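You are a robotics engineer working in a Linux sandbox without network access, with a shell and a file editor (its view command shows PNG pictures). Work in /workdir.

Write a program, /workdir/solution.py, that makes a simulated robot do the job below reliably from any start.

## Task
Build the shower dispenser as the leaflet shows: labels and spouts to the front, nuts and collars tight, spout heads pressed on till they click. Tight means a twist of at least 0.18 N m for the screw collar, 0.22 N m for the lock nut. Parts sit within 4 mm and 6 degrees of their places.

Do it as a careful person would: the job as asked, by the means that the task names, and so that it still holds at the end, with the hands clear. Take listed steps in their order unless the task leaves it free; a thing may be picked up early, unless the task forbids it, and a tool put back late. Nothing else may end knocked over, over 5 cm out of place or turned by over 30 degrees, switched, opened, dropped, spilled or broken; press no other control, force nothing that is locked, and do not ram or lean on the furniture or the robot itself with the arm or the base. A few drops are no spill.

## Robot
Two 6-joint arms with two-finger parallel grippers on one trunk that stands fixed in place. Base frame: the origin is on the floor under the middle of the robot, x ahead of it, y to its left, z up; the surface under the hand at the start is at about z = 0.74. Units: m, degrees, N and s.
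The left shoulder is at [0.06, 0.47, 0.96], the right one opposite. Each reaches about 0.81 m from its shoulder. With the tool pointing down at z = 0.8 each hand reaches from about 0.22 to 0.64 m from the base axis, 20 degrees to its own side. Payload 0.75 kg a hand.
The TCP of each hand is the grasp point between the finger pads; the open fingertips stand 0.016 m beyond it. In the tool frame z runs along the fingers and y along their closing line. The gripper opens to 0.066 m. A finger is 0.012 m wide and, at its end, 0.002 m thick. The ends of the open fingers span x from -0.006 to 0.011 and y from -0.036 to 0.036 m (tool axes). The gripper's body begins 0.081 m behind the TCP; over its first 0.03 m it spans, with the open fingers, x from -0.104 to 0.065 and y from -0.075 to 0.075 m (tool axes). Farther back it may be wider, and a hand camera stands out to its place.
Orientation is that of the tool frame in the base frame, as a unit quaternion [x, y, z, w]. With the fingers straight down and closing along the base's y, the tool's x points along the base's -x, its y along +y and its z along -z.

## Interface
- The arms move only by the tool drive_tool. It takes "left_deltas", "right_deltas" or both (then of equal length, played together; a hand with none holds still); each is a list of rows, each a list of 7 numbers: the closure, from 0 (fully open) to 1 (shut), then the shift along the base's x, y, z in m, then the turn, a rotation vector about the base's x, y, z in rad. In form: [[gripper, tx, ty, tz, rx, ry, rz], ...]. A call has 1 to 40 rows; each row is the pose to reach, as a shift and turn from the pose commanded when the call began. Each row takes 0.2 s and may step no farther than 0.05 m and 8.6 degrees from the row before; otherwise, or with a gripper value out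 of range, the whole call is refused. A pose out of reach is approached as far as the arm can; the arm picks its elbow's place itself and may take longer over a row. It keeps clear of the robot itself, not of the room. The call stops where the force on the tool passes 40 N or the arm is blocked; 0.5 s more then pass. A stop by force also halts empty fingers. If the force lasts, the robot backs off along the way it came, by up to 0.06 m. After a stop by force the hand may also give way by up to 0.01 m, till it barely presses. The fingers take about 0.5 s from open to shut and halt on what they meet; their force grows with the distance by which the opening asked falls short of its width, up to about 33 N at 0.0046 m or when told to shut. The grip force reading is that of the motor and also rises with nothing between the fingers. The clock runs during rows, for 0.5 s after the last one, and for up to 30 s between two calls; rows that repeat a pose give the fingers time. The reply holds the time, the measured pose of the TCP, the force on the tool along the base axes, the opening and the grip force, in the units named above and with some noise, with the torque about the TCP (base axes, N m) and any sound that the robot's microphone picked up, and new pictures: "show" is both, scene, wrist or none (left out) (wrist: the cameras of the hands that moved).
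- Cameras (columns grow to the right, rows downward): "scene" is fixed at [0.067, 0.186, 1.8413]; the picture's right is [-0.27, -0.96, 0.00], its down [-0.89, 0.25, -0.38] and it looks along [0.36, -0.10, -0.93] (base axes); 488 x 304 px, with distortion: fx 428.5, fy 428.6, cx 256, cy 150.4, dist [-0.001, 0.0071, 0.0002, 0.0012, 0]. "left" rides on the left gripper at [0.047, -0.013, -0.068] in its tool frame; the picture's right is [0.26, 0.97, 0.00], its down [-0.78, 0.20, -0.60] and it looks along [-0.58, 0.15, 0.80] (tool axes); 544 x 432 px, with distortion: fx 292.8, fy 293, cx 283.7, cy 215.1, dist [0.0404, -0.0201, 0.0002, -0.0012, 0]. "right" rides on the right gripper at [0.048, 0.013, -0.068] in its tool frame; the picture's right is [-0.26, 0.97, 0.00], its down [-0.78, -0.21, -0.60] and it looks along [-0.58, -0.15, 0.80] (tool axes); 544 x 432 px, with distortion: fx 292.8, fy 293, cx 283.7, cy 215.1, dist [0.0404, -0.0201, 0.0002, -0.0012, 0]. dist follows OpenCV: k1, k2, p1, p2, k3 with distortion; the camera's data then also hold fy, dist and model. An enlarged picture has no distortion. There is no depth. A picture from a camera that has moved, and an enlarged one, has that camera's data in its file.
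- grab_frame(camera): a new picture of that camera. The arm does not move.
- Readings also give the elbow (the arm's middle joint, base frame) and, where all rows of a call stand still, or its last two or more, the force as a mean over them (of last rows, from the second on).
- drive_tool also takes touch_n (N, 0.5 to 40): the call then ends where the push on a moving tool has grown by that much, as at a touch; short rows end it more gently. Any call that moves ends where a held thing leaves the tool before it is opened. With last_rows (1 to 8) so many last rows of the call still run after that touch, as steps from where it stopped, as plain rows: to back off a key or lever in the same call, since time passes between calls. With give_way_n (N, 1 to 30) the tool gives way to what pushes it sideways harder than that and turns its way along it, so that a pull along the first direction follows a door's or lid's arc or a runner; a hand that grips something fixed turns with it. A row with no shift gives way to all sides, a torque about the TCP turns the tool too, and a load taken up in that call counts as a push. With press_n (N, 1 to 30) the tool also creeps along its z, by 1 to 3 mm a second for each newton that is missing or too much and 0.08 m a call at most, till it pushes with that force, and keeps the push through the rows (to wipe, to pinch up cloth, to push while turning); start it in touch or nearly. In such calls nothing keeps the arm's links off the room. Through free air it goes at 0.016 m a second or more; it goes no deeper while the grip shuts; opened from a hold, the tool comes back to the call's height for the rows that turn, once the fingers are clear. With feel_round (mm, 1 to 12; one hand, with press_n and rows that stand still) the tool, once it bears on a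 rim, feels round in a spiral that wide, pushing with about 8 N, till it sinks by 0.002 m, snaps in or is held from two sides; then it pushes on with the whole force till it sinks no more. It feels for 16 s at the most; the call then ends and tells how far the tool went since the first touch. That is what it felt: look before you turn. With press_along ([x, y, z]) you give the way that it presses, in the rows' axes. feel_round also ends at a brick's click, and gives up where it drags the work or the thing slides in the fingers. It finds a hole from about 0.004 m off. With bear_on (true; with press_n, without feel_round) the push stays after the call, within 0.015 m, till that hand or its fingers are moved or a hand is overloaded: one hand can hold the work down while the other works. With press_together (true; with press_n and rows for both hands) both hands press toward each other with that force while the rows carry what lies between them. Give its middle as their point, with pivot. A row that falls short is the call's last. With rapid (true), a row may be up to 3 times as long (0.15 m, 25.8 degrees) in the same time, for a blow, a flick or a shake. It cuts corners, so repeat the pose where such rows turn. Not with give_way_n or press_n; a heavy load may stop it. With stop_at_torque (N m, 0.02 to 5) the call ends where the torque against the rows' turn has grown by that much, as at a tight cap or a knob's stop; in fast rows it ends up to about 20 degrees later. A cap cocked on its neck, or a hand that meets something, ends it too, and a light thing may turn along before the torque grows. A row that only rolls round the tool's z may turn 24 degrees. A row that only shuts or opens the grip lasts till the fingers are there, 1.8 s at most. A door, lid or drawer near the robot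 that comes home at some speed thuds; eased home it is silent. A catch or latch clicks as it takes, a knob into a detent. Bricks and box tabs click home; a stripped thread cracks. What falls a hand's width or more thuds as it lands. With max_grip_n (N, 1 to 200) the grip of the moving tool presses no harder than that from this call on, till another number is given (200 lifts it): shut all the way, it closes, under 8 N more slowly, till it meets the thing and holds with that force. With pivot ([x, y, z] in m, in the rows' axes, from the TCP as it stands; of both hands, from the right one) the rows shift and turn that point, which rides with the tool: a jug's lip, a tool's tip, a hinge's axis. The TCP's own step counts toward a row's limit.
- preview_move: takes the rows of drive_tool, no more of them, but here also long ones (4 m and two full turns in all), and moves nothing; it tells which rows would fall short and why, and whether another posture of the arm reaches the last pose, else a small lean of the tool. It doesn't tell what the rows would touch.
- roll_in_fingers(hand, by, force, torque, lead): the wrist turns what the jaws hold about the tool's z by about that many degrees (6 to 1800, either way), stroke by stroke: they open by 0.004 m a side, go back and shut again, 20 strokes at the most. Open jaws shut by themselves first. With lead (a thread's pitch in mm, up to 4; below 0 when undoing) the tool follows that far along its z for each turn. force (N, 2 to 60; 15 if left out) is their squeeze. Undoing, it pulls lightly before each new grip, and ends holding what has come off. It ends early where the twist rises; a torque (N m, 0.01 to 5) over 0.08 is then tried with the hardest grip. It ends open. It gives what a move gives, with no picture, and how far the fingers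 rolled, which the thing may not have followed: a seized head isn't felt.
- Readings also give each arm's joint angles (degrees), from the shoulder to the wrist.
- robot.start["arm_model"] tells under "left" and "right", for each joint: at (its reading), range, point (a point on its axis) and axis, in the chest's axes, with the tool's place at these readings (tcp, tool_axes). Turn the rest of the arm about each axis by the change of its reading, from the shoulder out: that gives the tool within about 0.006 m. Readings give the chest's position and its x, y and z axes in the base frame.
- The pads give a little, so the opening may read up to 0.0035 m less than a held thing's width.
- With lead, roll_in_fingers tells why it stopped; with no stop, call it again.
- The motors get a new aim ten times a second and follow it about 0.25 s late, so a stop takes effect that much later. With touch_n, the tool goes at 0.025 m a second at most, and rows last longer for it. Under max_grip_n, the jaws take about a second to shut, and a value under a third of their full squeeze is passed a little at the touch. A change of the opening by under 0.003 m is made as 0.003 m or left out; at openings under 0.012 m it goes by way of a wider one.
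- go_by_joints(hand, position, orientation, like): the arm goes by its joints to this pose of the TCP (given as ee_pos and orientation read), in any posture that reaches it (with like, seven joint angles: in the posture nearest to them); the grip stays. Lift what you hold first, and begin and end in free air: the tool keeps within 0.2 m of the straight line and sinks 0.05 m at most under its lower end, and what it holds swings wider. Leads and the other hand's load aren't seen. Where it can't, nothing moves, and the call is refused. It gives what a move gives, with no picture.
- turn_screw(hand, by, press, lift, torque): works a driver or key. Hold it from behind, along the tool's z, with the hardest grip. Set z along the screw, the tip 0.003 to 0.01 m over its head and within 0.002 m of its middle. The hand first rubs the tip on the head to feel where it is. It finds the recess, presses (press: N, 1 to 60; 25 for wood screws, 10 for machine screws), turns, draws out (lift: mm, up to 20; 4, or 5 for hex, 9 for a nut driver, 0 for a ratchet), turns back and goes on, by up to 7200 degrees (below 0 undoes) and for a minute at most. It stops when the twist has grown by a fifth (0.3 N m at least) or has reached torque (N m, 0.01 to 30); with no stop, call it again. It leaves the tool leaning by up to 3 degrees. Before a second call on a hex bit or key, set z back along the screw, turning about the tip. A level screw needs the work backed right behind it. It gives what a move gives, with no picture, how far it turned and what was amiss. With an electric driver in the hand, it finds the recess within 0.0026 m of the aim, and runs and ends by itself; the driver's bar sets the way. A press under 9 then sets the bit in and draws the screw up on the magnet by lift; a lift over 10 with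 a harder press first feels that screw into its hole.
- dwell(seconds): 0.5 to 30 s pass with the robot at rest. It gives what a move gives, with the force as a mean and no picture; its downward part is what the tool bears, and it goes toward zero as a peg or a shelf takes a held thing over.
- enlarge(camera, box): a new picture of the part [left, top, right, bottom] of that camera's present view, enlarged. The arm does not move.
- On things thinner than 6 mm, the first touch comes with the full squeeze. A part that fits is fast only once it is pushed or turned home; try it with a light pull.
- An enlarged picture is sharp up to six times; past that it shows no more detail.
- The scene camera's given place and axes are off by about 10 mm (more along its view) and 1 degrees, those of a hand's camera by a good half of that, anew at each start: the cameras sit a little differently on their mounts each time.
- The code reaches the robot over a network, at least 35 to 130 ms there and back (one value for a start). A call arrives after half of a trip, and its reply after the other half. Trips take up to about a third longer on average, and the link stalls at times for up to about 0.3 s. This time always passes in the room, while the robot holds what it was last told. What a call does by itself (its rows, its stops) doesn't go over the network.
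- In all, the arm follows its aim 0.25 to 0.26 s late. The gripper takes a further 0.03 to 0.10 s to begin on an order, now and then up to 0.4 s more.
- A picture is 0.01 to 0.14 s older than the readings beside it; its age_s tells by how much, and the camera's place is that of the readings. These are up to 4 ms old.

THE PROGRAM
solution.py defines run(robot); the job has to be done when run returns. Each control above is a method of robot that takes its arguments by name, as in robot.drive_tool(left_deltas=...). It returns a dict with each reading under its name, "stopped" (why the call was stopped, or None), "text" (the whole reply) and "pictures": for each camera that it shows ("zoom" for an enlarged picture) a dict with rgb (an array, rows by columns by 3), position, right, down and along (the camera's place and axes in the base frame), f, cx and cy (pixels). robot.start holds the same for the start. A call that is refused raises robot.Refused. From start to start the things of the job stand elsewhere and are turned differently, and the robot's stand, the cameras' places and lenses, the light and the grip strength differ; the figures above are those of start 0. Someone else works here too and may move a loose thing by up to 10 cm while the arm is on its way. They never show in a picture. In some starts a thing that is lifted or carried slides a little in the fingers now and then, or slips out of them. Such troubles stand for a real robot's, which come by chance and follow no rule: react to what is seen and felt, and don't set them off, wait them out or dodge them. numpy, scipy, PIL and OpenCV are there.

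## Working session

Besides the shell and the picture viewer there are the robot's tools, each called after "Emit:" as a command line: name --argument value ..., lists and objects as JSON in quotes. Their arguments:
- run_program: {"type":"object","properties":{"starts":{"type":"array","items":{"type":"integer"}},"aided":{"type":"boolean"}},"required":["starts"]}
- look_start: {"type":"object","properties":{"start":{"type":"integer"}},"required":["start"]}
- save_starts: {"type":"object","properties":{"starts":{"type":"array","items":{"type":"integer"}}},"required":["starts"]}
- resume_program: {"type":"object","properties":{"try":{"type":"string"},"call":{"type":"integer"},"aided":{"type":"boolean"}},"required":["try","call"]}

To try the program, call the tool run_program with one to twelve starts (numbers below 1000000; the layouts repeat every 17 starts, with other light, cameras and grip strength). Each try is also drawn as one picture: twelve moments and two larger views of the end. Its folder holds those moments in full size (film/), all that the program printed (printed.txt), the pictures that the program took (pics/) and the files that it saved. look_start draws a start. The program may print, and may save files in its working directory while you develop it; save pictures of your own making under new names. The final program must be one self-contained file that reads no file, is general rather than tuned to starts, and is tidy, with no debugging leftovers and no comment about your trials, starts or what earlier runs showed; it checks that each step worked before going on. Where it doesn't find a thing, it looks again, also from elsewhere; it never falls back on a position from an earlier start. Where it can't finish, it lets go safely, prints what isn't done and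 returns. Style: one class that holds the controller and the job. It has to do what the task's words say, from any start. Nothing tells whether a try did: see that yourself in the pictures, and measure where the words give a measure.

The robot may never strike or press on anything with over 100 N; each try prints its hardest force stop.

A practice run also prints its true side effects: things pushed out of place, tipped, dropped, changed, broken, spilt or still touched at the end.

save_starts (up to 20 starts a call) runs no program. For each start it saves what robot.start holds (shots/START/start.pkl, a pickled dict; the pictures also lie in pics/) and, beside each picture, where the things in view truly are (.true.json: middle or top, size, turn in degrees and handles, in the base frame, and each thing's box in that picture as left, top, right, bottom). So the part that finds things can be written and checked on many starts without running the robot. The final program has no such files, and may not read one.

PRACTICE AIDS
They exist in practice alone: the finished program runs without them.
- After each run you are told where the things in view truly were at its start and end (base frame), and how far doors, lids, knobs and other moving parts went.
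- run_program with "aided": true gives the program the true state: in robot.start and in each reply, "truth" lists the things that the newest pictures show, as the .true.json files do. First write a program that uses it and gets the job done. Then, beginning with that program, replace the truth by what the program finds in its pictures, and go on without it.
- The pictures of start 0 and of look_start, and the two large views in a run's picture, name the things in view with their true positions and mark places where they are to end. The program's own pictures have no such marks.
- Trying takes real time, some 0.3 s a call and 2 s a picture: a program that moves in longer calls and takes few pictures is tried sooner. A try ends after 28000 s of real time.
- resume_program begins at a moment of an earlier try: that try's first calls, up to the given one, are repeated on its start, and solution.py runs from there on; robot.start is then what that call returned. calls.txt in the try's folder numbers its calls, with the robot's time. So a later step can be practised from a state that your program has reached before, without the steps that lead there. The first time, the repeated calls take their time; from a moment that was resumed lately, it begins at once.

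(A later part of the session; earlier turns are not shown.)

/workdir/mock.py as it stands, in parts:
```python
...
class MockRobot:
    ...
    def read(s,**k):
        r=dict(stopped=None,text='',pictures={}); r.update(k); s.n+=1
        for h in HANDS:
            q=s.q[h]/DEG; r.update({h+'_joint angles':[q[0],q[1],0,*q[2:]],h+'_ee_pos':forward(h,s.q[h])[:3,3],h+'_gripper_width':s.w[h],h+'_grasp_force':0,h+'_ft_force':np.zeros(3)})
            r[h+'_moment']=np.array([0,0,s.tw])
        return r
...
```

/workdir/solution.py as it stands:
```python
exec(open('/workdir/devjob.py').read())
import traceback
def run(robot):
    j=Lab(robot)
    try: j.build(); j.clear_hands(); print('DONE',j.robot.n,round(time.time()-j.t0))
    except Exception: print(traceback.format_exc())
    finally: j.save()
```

```bash
cd /workdir && cat mock.py && wc -l src/* && cat t70.py && cat devjob.py
```

```text
exec(open('/workdir/devjob.py').read())
class MockRobot:
    class Refused(Exception): pass
    def __init__(s,n):
        s.start=pickle.load(open(f'/workdir/shots/{n%17}/start.pkl','rb')); s.q={h:read_joints(s.start,h) for h in HANDS}; s.aim={h:s.q[h]-slackness(h,s.q[h])[0] for h in HANDS}; s.w={h:.066 for h in HANDS}; s.t=0; s.n=0; s.job=None; s.tw=0; s.np=0
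    def read(s,**k):
        r=dict(stopped=None,text='',pictures={}); r.update(k); s.n+=1
        for h in HANDS:
            q=s.q[h]/DEG; r.update({h+'_joint angles':[q[0],q[1],0,*q[2:]],h+'_ee_pos':forward(h,s.q[h])[:3,3],h+'_gripper_width':s.w[h],h+'_grasp_force':0,h+'_ft_force':np.zeros(3)})
            r[h+'_moment']=np.array([0,0,s.tw])
        return r
    def grab_frame(s,camera): s.np+=1; return s.read(pictures={camera:s.start['pictures'][camera]})
    def drive_tool(s,**k):
        x={}
        for h in HANDS:
            R=k.get(h+'_deltas')
            if R is None: continue
            assert len(R)<=40; P=last=forward(h,s.aim[h]); s.t+=.5+.2*len(R)
            for r in R:
                Q=frame(P[:3,3]+r[1:4],turn(r[4:])@P[:3,:3]); g=gap(last,Q); assert norm(g[:3])<.05 and norm(g[3:])<8.6*DEG,g; last=Q
                a=backward(h,Q,s.aim[h]); s.aim[h]=s.aim[h] if a is None else a
                sag,play=slackness(h,s.q[h]); s.q[h]=np.clip(s.q[h],s.aim[h]+sag-play,s.aim[h]+sag+play)
            s.w[h]=max(.066*(1-R[-1][0]),s.job.leg.way.width-.001 if R[-1][0]==1 else 0)
        if 'stop_at_torque' in k:
            s.job.k=getattr(s.job,'k',0)+1
            if s.job.k%4==0: x['stopped']='torque'; s.tw=.7
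        if s.job.pressing: x['heard']='snap'
        return s.read(**x)
class Mock(DispenserJob):
    pressing=False
    def fit_thing(s,views,one,spread,about=None,guesses=60): return SimpleNamespace(share=1,pose=one.pose)
    def read_label(s,f,V): return True
    def press_on(s,*a): s.pressing=True; super().press_on(*a); s.pressing=False
    def carry(s,l):
        p=l.part; s.leg=l; s.robot.tw=0; print(p.name.split()[-1],legstr(l)+(f' s{l.span}' if p.sort.thread else ''),end=' | ',flush=True); super().carry(l)
    def free_hand(s,*a): raise ValueError('recover')
def mock(n,things=None):
    R=MockRobot(n); j=R.job=Mock(R); j.unknown=[]; K={k.name:k for k in list(KIND.values())+SIGNS+FLASKS+[LEAFLET]}
    j.things=things or pickle.load(open(f'/workdir/v/things{n}.pkl','rb')); T={t['name']:t for t in truth(n)}
    for t in j.things:
        t.faces=np.ones(4); t.failures=[]
        if t.sort is not None: t.sort=K[t.name]; t.shape=t.sort.shape; t.depth=t.sort.depth
        if 'flask' in t.name: t.pose=flat(*t.pose[:2,3],(T[t.name]['yaw']+90)*DEG)
        if t.name=='base': j.base=t.pose
        t.shape={'base':BASE,'table':TABLE_TOP,'platform':PLATFORM}.get(t.name,t.shape)
    j.things=[t for t in j.things if t.name!='rack']
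    if 1:
      for shape, sorts in ((SIGN_RACK, SIGNS), (PUMP_RACK, [PUMP]), (YOKE_RESTS, [YOKE])):
        places = np.array([part.pose[:2, 3] for part in j.parts(*sorts)])
        along = np.linalg.svd(places - places.mean(0))[2][0] if len(places) > 1 else j.parts(*sorts)[0].pose[:2, 1]
        j.things.append(thing("rack", shape, flat(*places.mean(0), np.arctan2(-along[0], along[1]))))
    upgrade(j); j.slots=[berth(p.pose,p.depth) for p in j.things if p.depth]
    j.leg=SimpleNamespace(way=SimpleNamespace(width=0)); j.swing({h:j.park_joints(h) for h in HANDS}); return j
if __name__=='__main__':
    import traceback,io
    for n in eval(sys.argv[1]):
        j=mock(n); t0=time.time(); print('\nstart',n); _print=print
        def print(*a,**k):
            if not str(a[0]).startswith('   '): _print(*a,**k)
        try:
            for st in j.leaflet_steps(): j.do_step(st)
        except Exception: _print(traceback.format_exc()[-900:])
        print=_print; print('\n cpu',round(time.time()-t0),'sim',round(j.robot.t),'calls',j.robot.n,'pics',j.robot.np)
   100 src/a_geo.py
   115 src/b_shape.py
   161 src/c_view.py
    50 src/d_finger.py
   110 src/e_arm.py
   231 src/f_parts.py
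    75 src/f_room.py
   172 src/g_find.py
   269 src/h_ctrl.py
   209 src/i_move.py
   189 src/j_work.py
    79 src/k_screw.py
    90 src/l_stock.py
   164 src/m_job.py
  2014 total
exec(open('/workdir/t33.py').read().split("\nif __name__=='__main__':\n    j=from")[0])
import traceback
for n in eval(sys.argv[1]):
    j=from_ck(_g.glob(f'runs/03[27]_start{n}/c00*')[0],n); t0=time.time(); print('\nstart',n,'layout',n%17)
    try:
        for st in j.leaflet_steps()[:int(sys.argv[2])]: j.do_step(st)
    except Exception: print(traceback.format_exc()[-900:])
    print('\n cpu',round(time.time()-t0),'sim',round(j.robot.t),'calls',j.robot.n,'pics',j.robot.np)
exec(open('/workdir/lib.py').read())
class Dev(DispenserJob):
    def __init__(s,robot):
        sys.stdout=open('log.txt','w',buffering=1); s.views=[]; s.t0=time.time(); s.tag=''; s.extra={}
        super().__init__(robot)
    def look(s,hand,box=None):
        v=super().look(hand,box); v.tag=s.tag; v.call=s.robot.n; v.meta={k:x for k,x in vars(v).items() if k not in('rgb','free','blurred','beside','wanted')}; s.views.append(v.meta); s.lastview=v
        return v
    def zoom_at(s,hand,P,k):
        p=dict(cx=283.7,cy=215.1,f=292.8); c=apply(inverse(s.tool(hand)@s.mount(hand)),P)
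        u=p['cx']+p['f']*c[0]/c[2]; v=p['cy']+p['f']*c[1]/c[2]; w,h=544/k/2,432/k/2
        u=np.clip(u,w,544-w); v=np.clip(v,h,432-h); return s.look(hand,[u-w,v-h,u+w,v+h])
    def save(s,name='x'):
        pickle.dump(dict(views=s.views,sightings=s.sightings,mounts=s.mounts,errors=s.errors,base=s.base,extra=s.extra,rec=s.robot.rec if isinstance(s.robot,Count) else None,moves=getattr(s,'moves',None)),open(name+'.pkl','wb'))
def loadx(path):
    D=pickle.load(open(_g.glob(path+'/x.pkl')[0],'rb')); D['views']=[unpack(d) for d in D['views']]; return D
def which(robot):
    p=robot.start['left_ee_pos']+robot.start['right_ee_pos'] if isinstance(robot.start['left_ee_pos'],list) else np.r_[robot.start['left_ee_pos'],robot.start['right_ee_pos']]
    P=[pickle.load(open(f'/workdir/shots/{s}/start.pkl','rb')) for s in range(17)]
    return int(np.argmin([norm(np.r_[q['left_ee_pos'],q['right_ee_pos']]-p) for q in P]))
CORN=np.array([(x,y,z) for x in (-.104,.07) for y in (-.075,.075) for z in (-.06,-.13)]+[(0,-.035,.016),(0,.035,.016)])
def offline(path):
    D=loadx(path); j=DispenserJob.__new__(DispenserJob); j.__dict__.update(D); j.drifts={h:np.zeros(6) for h in HANDS}; return j
SIGN,FLASK=SIGNS[0],FLASKS[0]
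KIND={'flask':FLASK,'sign':SIGN,'pan':PAN,'grid':GRID,'yoke':YOKE,'nut':NUT,'insert':PUMP,'collar':COLLAR,'head':HEAD}
def furnish(j,s,extra=()):
    """dev: things from the truth"""
    j.things=j.things[:2]+[thing('base',BASE,j.base),thing('leaflet',LEAFLET,j.base@frame((.19,0,0),turn_y(20*DEG)))]
    for t in truth(s):
        k=KIND[t['name'].split()[-1]]; P=flat(*t['centre'][:2],(t['yaw']+90)*DEG,{SIGN.name:.744,PUMP.name:.748,YOKE.name:.752}.get(k.name,.74))
        if k is HEAD: P=P@frame((.0165,0,0))
        p=thing(t['name'],k.shape,P,k); p.depth={SIGN.name:.01,PUMP.name:.119}.get(k.name,0.); j.things.append(p)
    for k,x,y,a in extra: j.things.append(thing(k.name,k.shape,flat(x,y,a*DEG),k))
    for k,S in ((SIGN,SIGN_RACK),(PUMP,PUMP_RACK),(YOKE,YOKE_RESTS)):
        Q=[p.pose for p in j.things if p.sort is k]; c=np.mean([q[:2,3] for q in Q],0); j.things.append(thing(k.name+' rack',S,flat(*c,yaw_of(Q[0]))))
def parts(j,k): return [p for p in j.things if p.sort is k]
def legstr(l): return f'{l.hand[0]} g{round(l.way.width*1e3)} lean{l.lean} az{l.azimuth}>{l.end_azimuth} c{l.cost:.1f}'
class Count:
    def __init__(s,r,n=0): s.r=r; s.n=n; s.rec=[(n,'start',{},{a:b for a,b in r.start.items() if a not in('pictures','arm_model')})]; s.start=r.start; s.Refused=r.Refused
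    def __getattr__(s,k):
        f=getattr(s.r,k)
        def g(**kw):
            s.n+=1; r=f(**kw)
            s.rec.append((s.n,k,kw,{a:b for a,b in r.items() if a!='pictures'})); return r
        return g
def upgrade(s):
    for t in s.things:
        t.shape={'base':BASE,'table':TABLE_TOP,'platform':PLATFORM}.get(t.name,t.shape); t.clicked=getattr(t,'clicked',False); t.failures=[f for f in getattr(t,'failures',[]) if len(f)==4]
        if t.name=='platform': s.platform=t
class Lab(Dev):
    def __init__(s,robot,resume=None):
        if resume is None: super().__init__(Count(robot)); s.npic=0; return
        sys.stdout=open('log.txt','w',buffering=1); s.__dict__.update(pickle.load(open(resume,'rb'))); s.views=[]; s.t0=time.time(); s.robot=Count(robot,s.ncall)
        K={k.name:k for k in list(KIND.values())+SIGNS+FLASKS+[LEAFLET]}
        for t in s.things:
            if t.sort is not None: t.sort=K[t.sort.name]; t.shape=t.sort.shape
        upgrade(s)
    def mark(s,name):
        s.ncall=s.robot.n; d={k:v for k,v in s.__dict__.items() if k not in('robot','views','moves','lastview')}; d['reply']={k:v for k,v in s.reply.items() if k!='pictures'}
        pickle.dump(d,open(f'{name}_{s.ncall}.ck','wb')); print('== MARK',name,s.ncall,'real',round(time.time()-s.t0),'cpu',round(time.process_time()),'sim',round(s.reply['t']))
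    quiet=False
    def candidates(s,*a):
        s.quiet=True; F=super().candidates(*a); s.quiet=False; P=F[0].pose
        print(' cand',a[0].name,[f'{f.worth:.2f}/{f.share:.2f}' for f in F],f3(P[:3,3],1e3),round(yaw_of(P)/DEG),round(tilt_of(P)/DEG)); return F
    def fit_thing(s,views,one,spread,about=None,guesses=60):
        f=super().fit_thing(views,one,spread,about,guesses)
        if s.quiet: return f
        s.npic+=1; v=views[0]
        print(f'  fit#{s.npic} {one.name} rest share {f.share:.2f} n{f.count}',six(f.values),s.tr(SimpleNamespace(name=one.name,pose=f.pose,shape=one.shape,sort=one.sort)))
        s.lastview.meta.setdefault('fits',[]).append((s.npic,one.name,one.pose,f.pose,about,spread)); return f
    def carry(s,l):
        p=l.part; s.mark('c%02d'%s.ncarry); s.ncarry+=1
        print('CARRY',p.name,legstr(l),'span',l.span if p.sort.thread else '','to',f3(gap(s.base,l.place.pose)[:3],1e3)); s.place=l.place; super().carry(l); print(' RESULT',p.name,six(gap(l.place.pose,p.pose)),s.tr(p))
    ncarry=0
    def read_label(s,f,V):
        n=s.robot.n; r=super().read_label(f,V); print(' label',f.name,f3(f.faces),'calls',s.robot.n-n,'yaw',round(yaw_of(f.pose)/DEG)); return r
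    def see_load(s,h):
        s.quiet=True; V=len(s.views); L=s.loads[h]; H=L.hold; super().see_load(h); s.quiet=False; v=s.lastview; s.npic+=1; p=L.part
        print(f'  fit#{s.npic} {p.name} held share {L.share:.2f}',six(gap(H@L.spot,L.hold@L.spot)),'tilt %.1f'%(tilt_of(p.pose)/DEG),s.tr(p)); v.meta.setdefault('fits',[]).append((s.npic,p.name,s.tool(h)@H,p.pose,s.tool(h)@H@L.spot,[0]*5+[L.way.is_round]))
    def lower(s,h,pose):
        r=super().lower(h,pose); s.ntap+=1; L=s.loads[h]; print(f'  TAP {s.ntap} stuck {r*1e3:.1f} at',six(gap(s.place.pose,L.part.pose))[[0,1,3,4,5]],s.tr(L.part)); return r
    def insert(s,*a):
        s.ntap=0; r=super().insert(*a); print(' INSERTED',s.loads[a[0]].part.name,'taps',s.ntap); return r
    def tr(s,p):
        T=[t for t in getattr(s,'truth',None) or [] if t['name']==p.name]
        if not T: return ''
        c=apply(p.pose,(p.shape.low+p.shape.high)/2); t=min(T,key=lambda t:norm(t['centre']-c))
        return 'true-est %s yaw %d tilt %s'%(f3(t['centre']-c,1e3).round(1),wrap(t['yaw']+90-yaw_of(p.pose)/DEG,p.sort.period),t.get('tilt',0))
    def twist(s,h,pose,grasp,a,b,**o):
        r=super().twist(h,pose,grasp,a,b,**o)
        if s.closures[h]==1: print(f'   tw {a-r:.0f}/{a-b:.0f} M{s.torque(h):.2f} w{s.opening(h)*1e3:.1f} z{((s.tool(h)@inverse(grasp))[2,3]-pose[2,3])*1e3:.1f}','STOP' if s.reply['stopped'] else '')
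        return r
    def go_on(s,last=99):
        K={k.name:k for k in list(KIND.values())+SIGNS+FLASKS+[LEAFLET]}
        s.steps=[[(K[k.name],seat) for k,seat in st] for st in s.steps]
        for st in s.steps[:last]:
            if not all(seat.filled for _,seat in st): s.do_step(st)
    def glide(s,hand,pose,step=.015,**o):
        r=super().glide(hand,pose,step,**o); L=s.loads[hand]; p=L.hold[:3,3] if L else np.array([.003,0,.009]); T=s.tool(hand)
        print(f'   {s.robot.n} glide{"" if o.get("free",True) else "*"} z{(apply(pose,p)[2]-TABLE)*1e3:.1f} miss',f3(apply(T,p)-apply(pose,p),1e3),'rot',f3(rotvec(T@inverse(pose))/DEG),'Fz %.1f'%r[hand+'_ft_force'][2],r['stopped'] or ''); return r
    def drive(s,paths,free=True,lead=0.,**o):
        b={h:(s.joints[h].copy(),s.aims[h].copy(),s.aims_along(h,paths[h],lead)[-1]) for h in paths}; r=super().drive(paths,free,lead,**o)
        for h in paths: s.moves.append(dict(n=s.robot.n,hand=h,q0=b[h][0],aim0=b[h][1],aim=b[h][2],path=np.array(paths[h]),q=s.joints[h].copy(),after=s.aims[h].copy(),free=free,stopped=r['stopped'],F=r[h+'_ft_force'],M=r[h+'_moment'],load=s.loads[h] and s.loads[h].part.name))
        return r
    moves=[]
    def set_fingers(s,o,**k):
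        r=super().set_fingers(o,**k); print('   fingers',{h:(round(w*1e3),r[h+'_gripper_width'],r[h+'_grasp_force']) for h,w in o.items()}); return r
    def note(s,r):
        if 'truth' in r: s.truth=r['truth']
        if r.get('heard'): print('   HEARD',r['heard'])
        if r.get('stopped') and 'torque' not in r['stopped']: print('   STOPPED',r['stopped'])
        return super().note(r)
    def relink(s):
        for L in s.loads.values():
            if L: assert any(L.part is t for t in s.things)
    def at(s,x,y,z,d): return berth(s.base@frame(np.array([x,y,z])*MM),d*MM)
    def do(s,p,goal,rests=None):
        for k in range(3):
            try:
                l=s.plan_leg(p,goal,rests); print(p.name,legstr(l)); print(' result',six(s.carry(p,l)))
                if l.place is goal: break
            except RuntimeError as e:
                print(' SETBACK',e)
                for h in HANDS:
                    if s.loads[h]: s.let_go(h); k=9
                if k==9: break
        s.mark(p.name.replace(' ','_'))
def fits(run,ids,out='v/a.png',cols=4,scale=.7):
    d=_g.glob(f'/workdir/runs/{run:03d}_*')[0] if isinstance(run,int) else run
    sheet([cv2.imread(f'{d}/fit{i:03d}.jpg')[...,::-1] for i in ids],out,cols,scale)
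def observe(j,h,P,want,d=.3,n=3000):
    """dev: put the idle camera at about this direction of view"""
    o=HANDS[1-HANDS.index(h)]; B=arm_balls(o,j.true_joints(o,j.joints[o]),.066); rng=np.random.default_rng(0); best=None
    for t in range(n):
        az=np.arctan2(want[1],want[0])+rng.normal()*.4
        M=j.viewpoint(h,P,tool_axes(az+rng.normal()*.3,rng.uniform(0,70)*DEG,az),d*rng.uniform(.9,1.3)); q=j.joints_for(h,M)
        if q is None or q[2]<30*DEG: continue
        c=norm(unit(P-(M@j.mount(h))[:3,3])-unit(np.array(want,float)))
        if best is not None and c>best[0] or j.room(h,q)<.02: continue
        A=arm_balls(h,j.true_joints(h,q),.066)
        if (np.linalg.norm(A[:,None,:3]-B[None,:,:3],axis=2)-A[:,None,3]-B[None,:,3]).min()>.07: best=(c,q)
    j.travel(h,best[1])
def peek(j,h,P,k=6):
    v=j.zoom_at(h,P,k); j.npic+=1; cv2.imwrite(f'fit{j.npic:03d}.jpg',cv2.putText(gam(v.rgb)[::-1,::-1,::-1].copy(),f'{j.npic} c{j.robot.n}',(5,20),0,.6,(0,255,255),2)); print('  peek',j.npic)
def plot(series,out='v/a.png',W=1300,H=170):
    """series: list of (name, [arrays])"""
    ims=[]
    for name,ys in series:
        im=np.full((H,W,3),255,np.uint8); lo=min(np.min(y) for y in ys); hi=max(np.max(y) for y in ys)+1e-9
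        st=10**np.floor(np.log10((hi-lo)/2)); st*=5 if (hi-lo)/st>12 else 2 if (hi-lo)/st>7 else 1
        Y=lambda v:H-8-(np.asarray(v)-lo)/(hi-lo)*(H-16)
        for g in np.arange(np.ceil(lo/st)*st,hi,st): cv2.line(im,(45,int(Y(g))),(W,int(Y(g))),(210,210,210)); cv2.putText(im,'%g'%round(g,4),(0,int(Y(g))+4),0,.4,(0,0,0))
        for y,c in zip(ys,((255,0,0),(0,0,255),(0,150,0),(0,150,200))):
            P=np.c_[50+np.arange(len(y))*(W-60)/max(1,len(y)-1),Y(y)].astype(np.int32); cv2.polylines(im,[P],False,c,1,cv2.LINE_AA)
            for q in P: cv2.circle(im,tuple(q),2,c,-1)
        cv2.putText(im,name,(W-200,14),0,.5,(0,0,0)); ims.append(im)
    cv2.imwrite(out,np.vstack(ims))
def scatter(panels,out='v/a.png',W=440,H=330,cols=3):
    ims=[]
    for name,sets in panels:
        im=np.full((H,W,3),255,np.uint8); A=np.concatenate([np.c_[x,y] for x,y in sets if len(x)]); lo=np.percentile(A,.3,0); hi=np.percentile(A,99.7,0)+1e-9
        P=lambda x,y:(int(40+(x-lo[0])/(hi[0]-lo[0])*(W-50)),int(H-20-(y-lo[1])/(hi[1]-lo[1])*(H-30)))
        for a in (0,1):
            st=10**np.floor(np.log10((hi[a]-lo[a])/2)); st*=5 if (hi[a]-lo[a])/st>14 else 2 if (hi[a]-lo[a])/st>7 else 1
            for g in np.arange(np.ceil(lo[a]/st)*st,hi[a],st):
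                p,q=(P(g,lo[1]),P(g,hi[1])) if a==0 else (P(lo[0],g),P(hi[0],g)); cv2.line(im,p,q,(220,220,220)); cv2.putText(im,'%g'%round(g,4),(p[0]-8,H-5) if a==0 else (0,p[1]+4),0,.38,(0,0,0))
        for (x,y),c in zip(sets,((255,0,0),(0,0,255),(0,150,0),(0,150,200),(200,0,200),(0,0,0))):
            for u,v in zip(x,y): cv2.circle(im,P(u,v),1,c,-1)
        cv2.putText(im,name,(50,14),0,.5,(0,0,0)); ims.append(im)
    while len(ims)%cols: ims.append(ims[0]*0)
    cv2.imwrite(out,np.vstack([np.hstack(ims[i:i+cols]) for i in range(0,len(ims),cols)]))
class Dropper(Lab):
    """dev: lets each part fall once at the start of its way"""
    kinds=('sign','flask','nut','collar','head','yoke','grid','pan'); armed=False
    def pick(s,leg):
        super().pick(leg); p=leg.part; s.armed=p.name.split()[-1] in s.kinds and not getattr(p,'dropped',False); p.dropped=True
    def travel(s,hand,goal):
        if not (s.armed and s.loads[hand]): return super().travel(hand,goal)
        s.armed=False; L=s.loads[hand]; q=s.joints_for(hand,goal); path=None if q is None else s.route(hand,s.joints[hand],q)
        if path is None: return super().travel(hand,goal)
        k=int(s.random.integers(1,3)); f=s.robot.drive_tool; z0=L.part.pose[2,3]
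        def g(**kw):
            for r in kw[hand+'_deltas'][k:]: r[0]=max(0,1-(L.way.width+.008)/.066)
            return f(**kw)
        s.robot.drive_tool=g
        try: s.drive({hand:path[:4]})
        finally: del s.robot.drive_tool
        s.set_fingers({hand:0}); print('DROPPED',L.part.name,'row',k); raise RuntimeError('dropped')
    def find_again(s,p,places):
        try: super().find_again(p,places); print('FOUND',p.name,f3(p.pose[:3,3],1e3),'tilt',round(tilt_of(p.pose)/DEG),s.tr(p))
        except RuntimeError as e:
            print('LOST',p.name,[(t['centre'],t.get('tilt',0)) for t in s.truth if t['name']==p.name]); s.unknown=[]; raise
    def do_step(s,step):
        while not all(seat.filled for _,seat in step):
            try: super().do_step(step)
            except RuntimeError as e:
                sort,seat=next(x for x in step if not x[1].filled); seat.filled=True; print('SKIPPED',sort.name,e)
                if 'flask' in sort.name or 'yoke' in sort.name: raise
```

```bash
cd /workdir && sed -i 's/return SimpleNamespace(share=1,pose=one.pose)/return SimpleNamespace(share=1,pose=one.pose,values=np.zeros(6))/' mock.py && timeout 550 python t70.py "[100,101]" 9 2>&1 | tail -30 | cut -c1-900
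```

```text
start 100 layout 15
pan l g2 lean-5 az270>90 c0.7 | grid l g6 lean-10 az270>90 c1.4 | sign l g5 lean-25 az90>90 c2.4 | sign l g5 lean-10 az90>90 c1.4 | sign l g5 lean-15 az90>90 c1.5 | flask l g48 lean-35 az90>90 c3.6 | flask l g48 lean-20 az270>270 c8.1 | flask l g48 lean-20 az90>90 c2.0 | flask l g48 lean5 az270>270 c1.5 | yoke l g48 lean-20 az90>90 c1.5 | nut r g27 lean-12 az75>15 c9.1 s0.0434 | nut l g27 lean0 az315>90.0 c3.5 s150.0 | nut r g27 lean10 az180>112.5 c3.7 s150.0 | insert r g14 lean50 az345>45 c4.2 | insert r g14 lean40 az120>60 c2.5 | insert r g14 lean20 az105>45 c1.6 | collar r g34 lean0 az150>165 c9.7 s0.05 | collar l g34 lean10 az165>37.5 c4.1 s150.0 | collar r g34 lean10 az90>135 c11.0 s0.05 | collar l g34 lean20 az285>7.5 c5.4 s105.0 | collar r g34 lean20 az330>105.0 c5.0 s120.0 | head r g27 lean50 az24>24 c6.3 | head r g27 lean10 az150>150 c6.8 | head l g27 lean20 az336>336 c1.3 | hea
 cpu 199 sim 1117 calls 635 pics 131

start 101 layout 16
pan l g2 lean-10 az270>90 c0.9 | grid l g6 lean-15 az270>90 c1.6 | sign l g5 lean-40 az270>90 c3.8 | sign l g5 lean-20 az270>90 c1.9 | sign l g5 lean-5 az90>90 c1.2 | flask l g48 lean50 az270>270 c5.7 | flask l g48 lean-15 az0>0 c8.9 | flask l g48 lean30 az270>270 c2.8 | flask l g48 lean-20 az0>0 c7.9 | flask l g48 lean-10 az90>90 c1.7 | yoke r g48 lean-20 az270>270 c1.7 | nut r g27 lean0 az60>270 c9.8 s0.0434 | nut l g27 lean20 az240>22.5 c4.2 s150.0 | nut r g27 lean10 az255>105.0 c3.7 s150.0 | insert r g14 lean40 az75>45 c2.6 | insert r g14 lean30 az90>45 c1.8 | insert r g14 lean20 az105>60 c1.3 | collar r g34 lean-25 az120>165 c11.3 s0.05 | collar l g34 lean20 az255>22.5 c4.7 s135.0 | collar r g34 lean20 az330>82.5 c6.2 s75.0 | collar r g34 lean20 az0>120.0 c4.8 s150.0 | head r g27 lean-40 az204>204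 c2.7 | head r g27 lean-25 az192>192 c1.5 | head r g27 lean10 az30>30 c1.1 | 
 cpu 145 sim 1093 calls 620 pics 126
```

```bash
cd /workdir && cat src/m_job.py src/l_stock.py src/j_work.py
```

```text
    # ------------------------------------------------------------ the job

    def seat(self, x, y, z, depth, rise=0.0):
        """A place on the base, given in millimetres."""
        return berth(self.base @ frame(np.array([x, y, z]) * MM), depth * MM, rise * MM)

    def leaflet_steps(self):
        """The leaflet's steps in their order; each lists sorts of part with their seats."""
        return [[(PAN, self.seat(-80.1, 0, 6, 6))],
                [(GRID, self.seat(-80.1, 0, 10, 14))],
                [(sort, self.seat(-42, y, 22, 14)) for sort, y in zip(SIGNS, POCKETS)][::-1],
                [(sort, self.seat(0, y, 6, 30)) for sort, y in zip(FLASKS, POCKETS)][::-1],
                [(YOKE, self.seat(0, 0, 112.3, 25))],
                [(NUT, self.seat(0, y, 116.3, 9.5, 4.5)) for y in POSTS],
                [(PUMP, self.seat(0, y, 18.4, 119)) for y in POCKETS],
                [(COLLAR, self.seat(0, y, 124, 46.3, 6.2)) for y in POCKETS],
                [(HEAD, self.seat(0, y, 160.3, 10.5, 4.7)) for y in POCKETS]]

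    def sits(self, part, seat):
        """Whether a part was last seen well within the tolerances of its seat."""
        miss = gap(seat.pose, part.pose)
        return (norm(miss[:3]) < 3.5 * MM and norm(miss[3:5]) < 4 * DEG
                and (part.sort.period < 90 or abs(wrap(miss[5], part.sort.period * DEG)) < 4 * DEG))

    def tenants(self, seat):
        """The parts that stand in a seat without being done."""
        return [one for one in self.things if one.sort and not one.home and norm((one.pose - seat.pose)[:3, 3]) < 0.015]

    def clearing_leg(self):
        """A leg that brings out a small part which the dispenser would wall in as it grows."""
        ghost, legs = thing("the dispenser to be", ASSEMBLY, self.base), []

        def room(place):
            return distances(ASSEMBLY, apply(inverse(self.base), place.pose[None, :3, 3]))[0]

        for part in self.parts(NUT, COLLAR, HEAD):
            if room(part) < 0.15 and not self.parts(YOKE)[0].home:
                self.unknown = [ghost]
                walled_in = all(option[0] > 5 for option in self.grasp_options(part, part, WIDE_SLACK).values())
                self.unknown = []
                if walled_in:
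                    rests = [rest for rest in self.table_rests(part) if room(rest) > 0.15]
                    rests.sort(key=lambda rest: norm((rest.pose - part.pose)[:2, 3]))
                    legs += [self.plan_leg(part, rest, []) for rest in rests[:12:2]]
        return cheapest(legs)

    def next_leg(self, step, last):
        """The next leg for the first open seat of a step that a grasp is found for; the last part moved comes first."""
        leg = self.clearing_leg()
        for sort, seat in step:
            if leg.cost < np.inf or seat.filled:
                continue
            rests = [rest for _, rest in step if not rest.filled] + [slot for slot in self.slots if slot.depth == sort.depth]
            rests = [rest for rest in rests if not (rest is seat or self.tenants(rest))] if sort.depth else None
            if sort is YOKE:
                rests = [self.seat(0, y, 137, 0) for y in (-36, 36)]
            parts = [part for part in self.tenants(seat) or self.things if part.sort is sort and not part.home]
            for chosen in ([part for part in parts if part is last], parts):
                if leg.cost == np.inf:
                    leg = cheapest([self.plan_leg(part, seat, rests) for part in chosen])
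        return leg

    def try_leg(self, leg, step):
        """Carry a part and check how it sits; where that does not work out, free the hand and find the part again."""
        part, origin = leg.part, berth(leg.part.pose, leg.part.depth)
        seated = leg.final and any(seat is leg.place for _, seat in step)
        try:
            self.carry(leg)
            if seated and part.name.endswith("flask"):
                part.faces = np.clip(part.faces, -0.2, 0.1)
                self.read_label(part, [])
            part.home = leg.place.filled = seated and self.sits(part, leg.place)
        except RuntimeError as trouble:
            print("Starting over: %s." % trouble)
            self.free_hand(leg.hand, leg.way, [origin, leg.place])
            self.find_again(part, [origin, leg.place])
            if any(norm((part.pose - place.pose)[:2, 3]) < 0.015 for place in (origin, leg.place)):
                part.failures.append(leg.key)

    def do_step(self, step):
        """Fill a step's seats."""
        leg, sorts = cheapest([]), [sort for sort, _ in step]
        for _ in range(8 + 6 * len(step)):
            leg = self.next_leg(step, leg.part)
            if leg.part:
                self.try_leg(leg, step)
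            else:
                print("Looking again: no grasp is found.")
                for part in [one for one in self.things if any(one.sort is sort for sort in sorts) and not one.home]:
                    self.find_again(part, [berth(part.pose, part.depth)])
            if all(seat.filled for _, seat in step):
                return
        raise RuntimeError("the tries at this step are used up")

    def free_hand(self, hand, way, places):
        """Draw the load out of any of these places and set it down: in the first one, on the table, or where it is."""
        part, stops = self.loads[hand].part if self.loads[hand] else None, 0
        for rest in places[:1] + self.table_rests(part)[:30] if self.holds(hand) else []:
            try:
                for place in places + [rest]:
                    miss = (part.pose - place.pose)[:3, 3]
                    if norm(miss[:2]) < 0.02 and miss[2] < place.depth + HOVER / 2:
                        self.glide(hand, shifted(self.tool(hand), (place.depth + HOVER - miss[2]) * UP), 8 * MM)
                self.travel(hand, self.tool_for(hand, rest.pose, rest.depth + HOVER))
                self.insert(hand, rest.pose, rest.depth, rest.short, 45 * DEG)
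                return self.let_go(hand, way)
            except RuntimeError:
                stops += bool(self.reply["stopped"])
                if stops > 1 or not self.holds(hand):
                    break
        if self.holds(hand):
            with contextlib.suppress(RuntimeError):
                self.lower(hand, shifted(part.pose, (TABLE - part.pose[2, 3]) * UP))
        self.let_go(hand, way)

    def find_again(self, part, places):
        """Look for a part about where it last was: in one of these places or on the table."""
        last = part.pose[:3, 3]
        places = [berth(frame(place.pose[:3, 3], turn_z(yaw_of(part.pose))), place.depth, place.rise)
                  for place in places if norm(place.pose[:2, 3] - last[:2]) < 0.03 and not is_lying(place.pose)]
        self.things = [one for one in self.things if one is not part]
        self.unknown = [thing("anything near", NEAR_LOAD, flat(*last[:2]))]
        spot = places[0].pose[:3, 3] if places else np.r_[last[:2], TABLE]
        views = [self.peer(spot + shift, side=unit(UP + 6 * np.array(shift))) for shift in ((-0.05, 0, 0), (0, 0.04, 0))]
        self.find(part, views, level_grid(last[:2], (0.16, 0.16), CELL), part.sort.stances, places)
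        self.things.append(part)
        self.unknown = []
        if part.name.endswith("flask"):
            part.faces = np.zeros(4)
            self.read_label(part, views)
        elif part.name.endswith("sign") and is_lying(part.pose):
            self.read_sign(part)

    def build(self):
        self.take_stock(self.get_ready())
        self.steps = self.leaflet_steps()
        for step in self.steps:
            self.do_step(step)

    def clear_hands(self):
        """Set down what the hands still hold and draw them away."""
        for hand in HANDS:
            try:
                if self.loads[hand]:
                    self.free_hand(hand, self.loads[hand].way, [])
                self.park(hand)
            except RuntimeError as trouble:
                print("The %s hand is not parked: %s." % (hand, trouble))

    def run(self):
        try:
            self.build()
        except Exception as trouble:
            print("Giving up: %s." % trouble)
        self.clear_hands()
        left = [sort.name for step in self.steps for sort, seat in step if not seat.filled]
        if left or not self.steps:
            print("Not fitted: %s." % (", ".join(left) or "any of the parts"))
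        else:
            print("The dispenser is built.")


def run(robot):
    DispenserJob(robot).run()
    # ------------------------------------------------------------ taking stock

    def survey(self):
        """Pictures of the table's two ends from above; they also tell each camera's colour cast."""
        views = []
        for x, y, lean in ((0.25, 0.5, -12), (0.39, 0.55, 0), (0.52, 0.52, 0), (0.59, 0.4, 18), (0.48, 0.26, 0),
                           (0.36, 0.28, 0), (0.25, 0.26, -15)):
            poses = {hand: frame((x, SIDE[hand] * y, 1.08), tool_axes(0, lean * DEG)) for hand in HANDS}
            self.swing({hand: self.joints_for(hand, pose) for hand, pose in poses.items()})
            views += [self.look(hand) for hand in HANDS]
        grid = level_grid(self.base[:2, 3] - (0.03, 0), (0.22, 0.6), 0.01)
        for hand in HANDS:
            maps = [from_above(view, grid, TABLE) for view in views if view.hand == hand]
            self.whites[hand] = np.median(np.concatenate([picture[seen] for picture, seen in maps]), 0)
        return views

    def candidates(self, part, views, grid, stances, places):
        """The likeliest poses of a part, on the table or in one of some places, each fitted to its best pictures."""
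        others, fits = [one for one in self.things if one is not part], []
        guesses = [(score, pose, berth(pose @ inverse(stance), part.sort.depth * (stance is stances[0])))
                   for stance in stances for score, pose in likely_poses(views, others, grid, part.sort, stance, 3)]
        guesses += [(0.25, shifted(place.pose, place.rise / 2 * UP), place) for place in places]
        for score, part.pose, place in guesses:
            spread = [2 * MM, 2 * MM + 0.05 * part.shape.high[1], 0.7 * MM + place.rise / 2, 0.01 * DEG, 0.01 * DEG,
                      yaw_spread(part, 1.3 * MM)]
            fit = self.fit_thing(best_views(views, others, part, 4), part, spread, place.pose)
            fit.worth, fit.depth = score * fit.share * (fit.share > 0.36), place.depth
            fits.append(fit)
        return sorted(fits, key=lambda fit: -fit.worth * fit.share)

    def find(self, part, views, grid, stances, places=()):
        """Find a part, at first on a piece of the table; in doubt, look at the likely places and at those least seen."""
        for attempt in range(18):
            grid = grid if attempt < 7 else WHOLE_TABLE
            fits = self.candidates(part, views, grid, stances, places)
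            if fits[0].worth > max(0.06, 0.13 - 0.01 * attempt):
                part.pose, part.depth = fits[0].pose, fits[0].depth
                return
            if attempt % 2:
                cover = cv2.blur(fuse_level(views, [], grid, TABLE + 0.02)[2], (25, 25))
                cover = cover + self.random.uniform(0, 0.02, cover.shape) + (grid[..., 0] < 0.2)
                spot = np.r_[grid.reshape(-1, 2)[cover.argmin()], TABLE]
            else:
                spot = apply(fits[attempt // 2 % len(fits)].pose, part.shape.high * UP)
            try:
                views.append(self.peer(spot, choice=1 if attempt else 60))
            except RuntimeError as trouble:
                print("Looking on: %s." % trouble)
        raise RuntimeError("the %s was not found" % part.name)

    def read_label(self, flask, views):
        """Take the face of a flask that most likely bears the label as its front; look at it till that is sure."""
        for _ in range(4):
            side = unit(0.7 * UP - flask.pose[:3, 0])
            views = views or [self.peer(apply(flask.pose, 0.06 * UP), side=side)]
            flask.faces = flask.faces + sum(label_signs(view, self.things, flask) for view in views)
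            face, views = flask.faces.argmax(), []
            flask.pose, flask.faces = flask.pose @ frame(axes=turn_z(face * np.pi / 2)), np.roll(flask.faces, -face)
            if flask.faces[0] - flask.faces[1:].max() > 0.2:
                return

    def read_sign(self, sign):
        """Take the end of a lying sign that bears the pale lettering as its top."""
        view = self.peer(apply(sign.pose, 17 * MM * UP))
        self.see_resting(view, sign)
        bands = [[(2.4 * sign.pose[2, 0], y, z) for y in range(-16, 17) for z in heights] for heights in ((24, 27), (7, 10))]
        top, foot = colours(view, pixels_of(view, apply(sign.pose, np.array(bands) * MM))).mean((1, 2))
        if foot > top:
            sign.pose = sign.pose @ frame(34 * MM * UP, turn_y(np.pi))

    def take_stock(self, views):
        """Find the leaflet, every part and the racks that some of them stand in."""
        views = [self.locate_view(view) for view in views + self.survey()]
        behind = level_grid(self.base[:2, 3] + (0.2, 0), (0.16, 0.4), CELL)
        for sort in [LEAFLET] + FLASKS + [PUMP] * 3 + [YOKE, PAN, GRID] + SIGNS + [HEAD] * 3 + [NUT] * 2 + [COLLAR] * 3:
            part = thing(sort.name, sort.shape, None, sort)
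            beside = [level_grid(one.pose[:2, 3], (0.15, 0.15), CELL) for one in self.things if one.depth == sort.depth > 0]
            self.find(part, views, behind if sort is LEAFLET else beside[0] if beside else WHOLE_TABLE, sort.stances[:1])
            self.things.append(part)
        for shape, sorts in ((SIGN_RACK, SIGNS), (PUMP_RACK, [PUMP]), (YOKE_RESTS, [YOKE])):
            places = np.array([part.pose[:2, 3] for part in self.parts(*sorts)])
            along = np.linalg.svd(places - places.mean(0))[2][0] if len(places) > 1 else self.parts(*sorts)[0].pose[:2, 1]
            self.things.append(thing("rack", shape, flat(*places.mean(0), np.arctan2(-along[0], along[1]))))
        self.unknown = []
        self.slots = [berth(part.pose, part.depth) for part in self.things if part.depth]
        for flask in self.parts(*FLASKS):
            self.read_label(flask, views)

    def parts(self, *sorts):
        return [one for sort in sorts for one in self.things if one.sort is sort]
    # ------------------------------------------------------------ following parts in pictures

    def fit_thing(self, views, one, spread, about=None, guesses=60):
        """Fit a thing's edges; it may shift and turn about a frame, by default its own, with this spread."""
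        about = one.pose if about is None else about
        inner = inverse(about) @ one.pose
        views = [with_hue(view, one.sort) for view in views] if one.name.endswith("sign") else views
        others = [(other.shape, other.pose) for other in self.things
                  if other is not one and other.name != "table"
                  and norm((other.pose - one.pose)[:2, 3]) < 0.3]

        def pose(values):
            return about @ nudge(values) @ inner

        fit = fit_edges([(view, lambda values, view=view: visible_edges(one.shape, pose(values), view.camera[:3, 3], others),
                          lambda values, view=view: inverse(view.camera) @ pose(values)) for view in views],
                        spread, guesses)
        fit.pose = pose(fit.values)
        return fit

    def see_resting(self, view, part, spread=4 * MM, rise=0.7 * MM):
        """Note the pose of a part that rests about where it is thought to be."""
        spreads = [spread, spread, rise, 0.2 * DEG, 0.2 * DEG, yaw_spread(part, spread)]
        fit = self.fit_thing([view], part, spreads, frame(part.pose[:3, 3]))
        if fit.share < 0.3:
            raise RuntimeError("the %s is not where it was" % part.name)
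        part.pose = frame(fit.pose[:3, 3], turn_z(fit.values[5]) @ part.pose[:3, :3])

    def holds(self, hand):
        load = self.loads[hand]
        return bool(load) and self.opening(hand) > least_width(load.way)

    def fit_load(self, view, load):
        """The best fit of a held part; it is taken to have slid only where that fits clearly better."""
        part = load.part
        known = self.tool(view.hand) @ load.hold @ load.spot

        def fit_from(drop, lean, shift, tilt):
            about = shifted(known, -drop * MM * UP) @ frame(axes=turn_y(lean * DEG))
            part.pose = about @ inverse(load.spot)
            turns = tilt if load.way.is_round else 0.4
            fit = self.fit_thing([view], part, [shift * MM, 0.3 * MM, shift * MM, 0.25 * DEG, tilt * DEG, turns * DEG], about, 100)
            slide = gap(self.tool(view.hand) @ load.first_hold @ load.spot, fit.pose @ load.spot) / MM
            fit.merit = fit.share - 0.05 * max(0.0, slide[2] - 1.2) - 0.04 * max(0.0, abs(slide[0]) - 2)
            return fit

        fit, slid = fit_from(0, 0, 0.7, 0.8), fit_from(0, 0, 3.5, 4)
        near = max(fit.merit, slid.merit)
        if near < max(0.45, 0.85 * load.share):
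            is_big = norm(part.shape.high - part.shape.low) > 0.08
            drops, leans = ((0, 5, 10, 15), range(-12, 13, 6)) if is_big else ((0, 3), range(-36, 37, 9))
            far = max((fit_from(drop, lean, 2.5, 3) for drop in drops for lean in leans), key=lambda each: each.merit)
            slid = far if far.merit > near + 0.12 else slid
        part.pose = self.tool(view.hand) @ load.hold
        return slid if slid.merit > fit.merit + 0.06 else fit

    def see_load(self, hand):
        """Look how the part sits in the fingers."""
        load = self.loads[hand]
        if not self.holds(hand):
            raise RuntimeError("the %s slipped out" % load.part.name)
        play = gap(load.spot, load.grasp @ load.hold @ load.spot) * (1, 0, 1, 0, 1, load.way.is_round)
        load.hold = inverse(load.grasp) @ load.spot @ nudge(play) @ inverse(load.spot)
        fit = self.fit_load(self.look(hand), load)
        if fit.share > 0.3:
            load.part.pose, load.hold, load.share = fit.pose, inverse(self.tool(hand)) @ fit.pose, fit.share

    # ------------------------------------------------------------ picking and placing

    def reach_for(self, leg):
        """Bring the open fingers round a part, looking at it on the way."""
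        part, hand, grasp = leg.part, leg.hand, grasp_pose(leg.way, leg.azimuth, leg.lean)
        if part.shape.high[1] > 0.05:
            self.see_resting(self.peer(part.pose[:3, 3], [hand]), part)
        self.set_fingers({hand: leg.gape}, max_grip_n=200)
        self.travel(hand, part.pose @ grasp @ frame((0, 0, -STAND_OFF)))
        self.see_resting(self.look(hand), part)
        self.glide(hand, part.pose @ grasp @ frame((0, 0, -0.028)))
        self.see_resting(self.look(hand), part, 2 * MM)
        self.glide(hand, part.pose @ grasp, 8 * MM)
        self.steady(hand, part.pose @ grasp, leg.way.pads, 1.2 * MM, 2)
        if gap(self.tool(hand), part.pose @ grasp)[2] > 4 * MM:
            raise RuntimeError("the fingers do not get round the %s" % part.name)

    def grasp(self, leg):
        part, hand, way = leg.part, leg.hand, leg.way
        self.reach_for(leg)
        self.set_fingers({hand: 0})
        if not least_width(way) < self.opening(hand) < way.width + 2.5 * MM:
            raise RuntimeError("the fingers missed the %s" % part.name)
        hold = inverse(self.tool(hand)) @ part.pose
        self.loads[hand] = SimpleNamespace(part=part, way=way, width=self.opening(hand), share=0.6,
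                                           grasp=grasp_pose(way, leg.azimuth, leg.lean), hold=hold, first_hold=hold,
                                           spot=frame(axes=turn_z(leg.azimuth * DEG)) @ frame(way.point))

    def pick(self, leg):
        self.grasp(leg)
        self.glide(leg.hand, shifted(self.tool(leg.hand), (leg.part.depth + HOVER) * UP), 8 * MM)
        self.see_load(leg.hand)

    def tool_for(self, hand, pose, height=0.0):
        """The tool's pose that puts the load at a pose, or so far above it."""
        return shifted(pose, height * UP) @ inverse(self.loads[hand].hold)

    def lower(self, hand, pose):
        """Lower the load step by step till it is down or held up; gives its height over the pose."""
        part = self.loads[hand].part
        height = aim = (part.pose - pose)[2, 3]
        while height > 1.5 * MM and height - aim < 6.5 * MM:
            aim = min(max(height - 10 * MM, -3 * MM), aim - 2 * MM)
            stopped = self.glide(hand, self.tool_for(hand, pose, aim), 3 * MM, free=False)["stopped"]
            if stopped or not self.holds(hand):
                raise RuntimeError("the %s was stopped or slipped on its way down" % part.name)
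            height = (part.pose - pose)[2, 3]
        return height

    def insert(self, hand, pose, depth, short, patience=18 * DEG):
        """Bring the load down into a place until it is less than short of it, trying in a spiral where it sticks.

        It ends where the load has tipped by more than its patience, and gives where the load went in.
        """
        load, height = self.loads[hand], depth + 3 * MM
        for tap in itertools.chain(range(12), range(20)) if depth else range(2):
            self.see_load(hand)
            if tilt_of(load.grasp @ load.hold) > patience:
                break
            aside = turn_z(2.4 * tap) @ (0.65 * MM * np.sqrt(tap), 0, 0)
            tried = pose @ frame(aside, turn_z(0.3 * DEG * np.sin(tap)))
            above = self.tool_for(hand, tried, height)
            self.glide(hand, above, 6 * MM)
            self.steady(hand, above, load.hold[:3, 3], (1.2 if tap else 0.7) * MM, 3)
            stuck = self.lower(hand, tried)
            if stuck < short:
                return tried
            height = stuck + 5 * MM
            self.glide(hand, self.tool_for(hand, tried, height), 6 * MM, free=False)
        raise RuntimeError("the %s does not go into its place" % load.part.name)

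    def let_go(self, hand, way):
        """Open the fingers and draw them back, or else up, as far as the arm reaches."""
        self.loads[hand] = None
        self.set_fingers({hand: gape(way, NARROW_SLACK)})
        for length, step in ((0.03, 8 * MM), (STAND_OFF - 0.03, 0.015)):
            tool = self.tool(hand)
            for back in (-tool[:3, 2], unit(UP - tool[:3, 2]), UP, unit(shoulder_of(hand) - tool[:3, 3])):
                if self.joints_for(hand, shifted(tool, length * back), self.joints[hand]) is not None:
                    self.glide(hand, shifted(tool, length * back), step)
                    break

    def press_on(self, hand, pose):
        """Press the load down, harder and harder, until it clicks; then turn it to the pose."""
        part = self.loads[hand].part
        for force in range(7, 26, 3):
            if not part.clicked:
                goal = self.line_to(hand, self.tool_for(hand, pose), 1)[-1]
                lead = -force * jacobian(hand, goal, pose[:3, 3])[2] / STIFFNESS
                self.drive({hand: [goal] * 3}, free=False, lead=lead)
        if not part.clicked:
            raise RuntimeError("the %s does not click" % part.name)
        for _ in range(4):
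            self.glide(hand, self.tool_for(hand, pose), 4 * MM, free=False)
            self.see_load(hand)
            if abs(gap(pose, part.pose)[5]) < 1 * DEG:
                break

    def carry(self, leg):
        """Take a part to the leg's place, fasten it there if it is to be, and look how it sits."""
        part, hand, place = leg.part, leg.hand, leg.place
        pose = place.pose @ frame(axes=turn_z((leg.end_azimuth - leg.azimuth) * DEG))
        screwed = place.rise and part.sort.thread
        self.park(other_hand(hand))
        if screwed and is_started(part, place):
            part.pose = frame(part.pose[:3, 3], pose[:3, :3])
            self.reach_for(leg)
        elif place.rise and is_started(part, place):
            self.grasp(leg)
            self.see_load(hand)
        else:
            self.pick(leg)
            self.travel(hand, self.tool_for(hand, pose, place.depth + HOVER))
            entered = self.insert(hand, shifted(pose, place.rise * UP), place.depth - place.rise, place.short)
            pose = frame((pose[:3, 3] + entered[:3, 3] - place.rise * UP) / 2, pose[:3, :3])
        if screwed:
            self.screw_on(leg, frame(pose[:3, 3], place.pose[:3, :3]))
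        elif place.rise:
            self.press_on(hand, pose)
        self.let_go(hand, leg.way)
        part.pose, part.depth = pose, place.depth
        self.see_resting(self.look(hand), part, 2 * MM, 1.5 * MM)
```

```bash
cd /workdir && python - <<'E'
import re
s=open('devjob.py').read()
s=s.replace("s.armed=p.name.split()[-1] in s.kinds and not getattr(p,'dropped',False); p.dropped=True","s.armed=p.name.split()[-1] in s.kinds and not getattr(p,'dropped',False) and np.random.default_rng().random()<.3; p.dropped=True")
open('devjob.py','w').write(s)
E
cat drop_solution.py; cp drop_solution.py solution.py; rm -rf src_044; cp -r src src_044; cat ov.sh
```

```text
exec(open('/workdir/devjob.py').read())
import traceback
def run(robot):
    j=Dropper(robot)
    try: j.build(); j.clear_hands(); print('DONE',j.robot.n,round(time.time()-j.t0))
    except Exception: print(traceback.format_exc())
    finally: j.save()
#!/bin/bash
for d in runs/$1_*; do echo "== $d"; grep -E "Starting over|STOPPED|Error|Looking|thud|DONE|crack|pop|taps ([5-9]|[1-9][0-9])" $d/log.txt | sed -e 's/  */ /g' | cut -c1-130 | uniq -c | sed -e 's/^ *1 //' | head -${2:-14}; done
```

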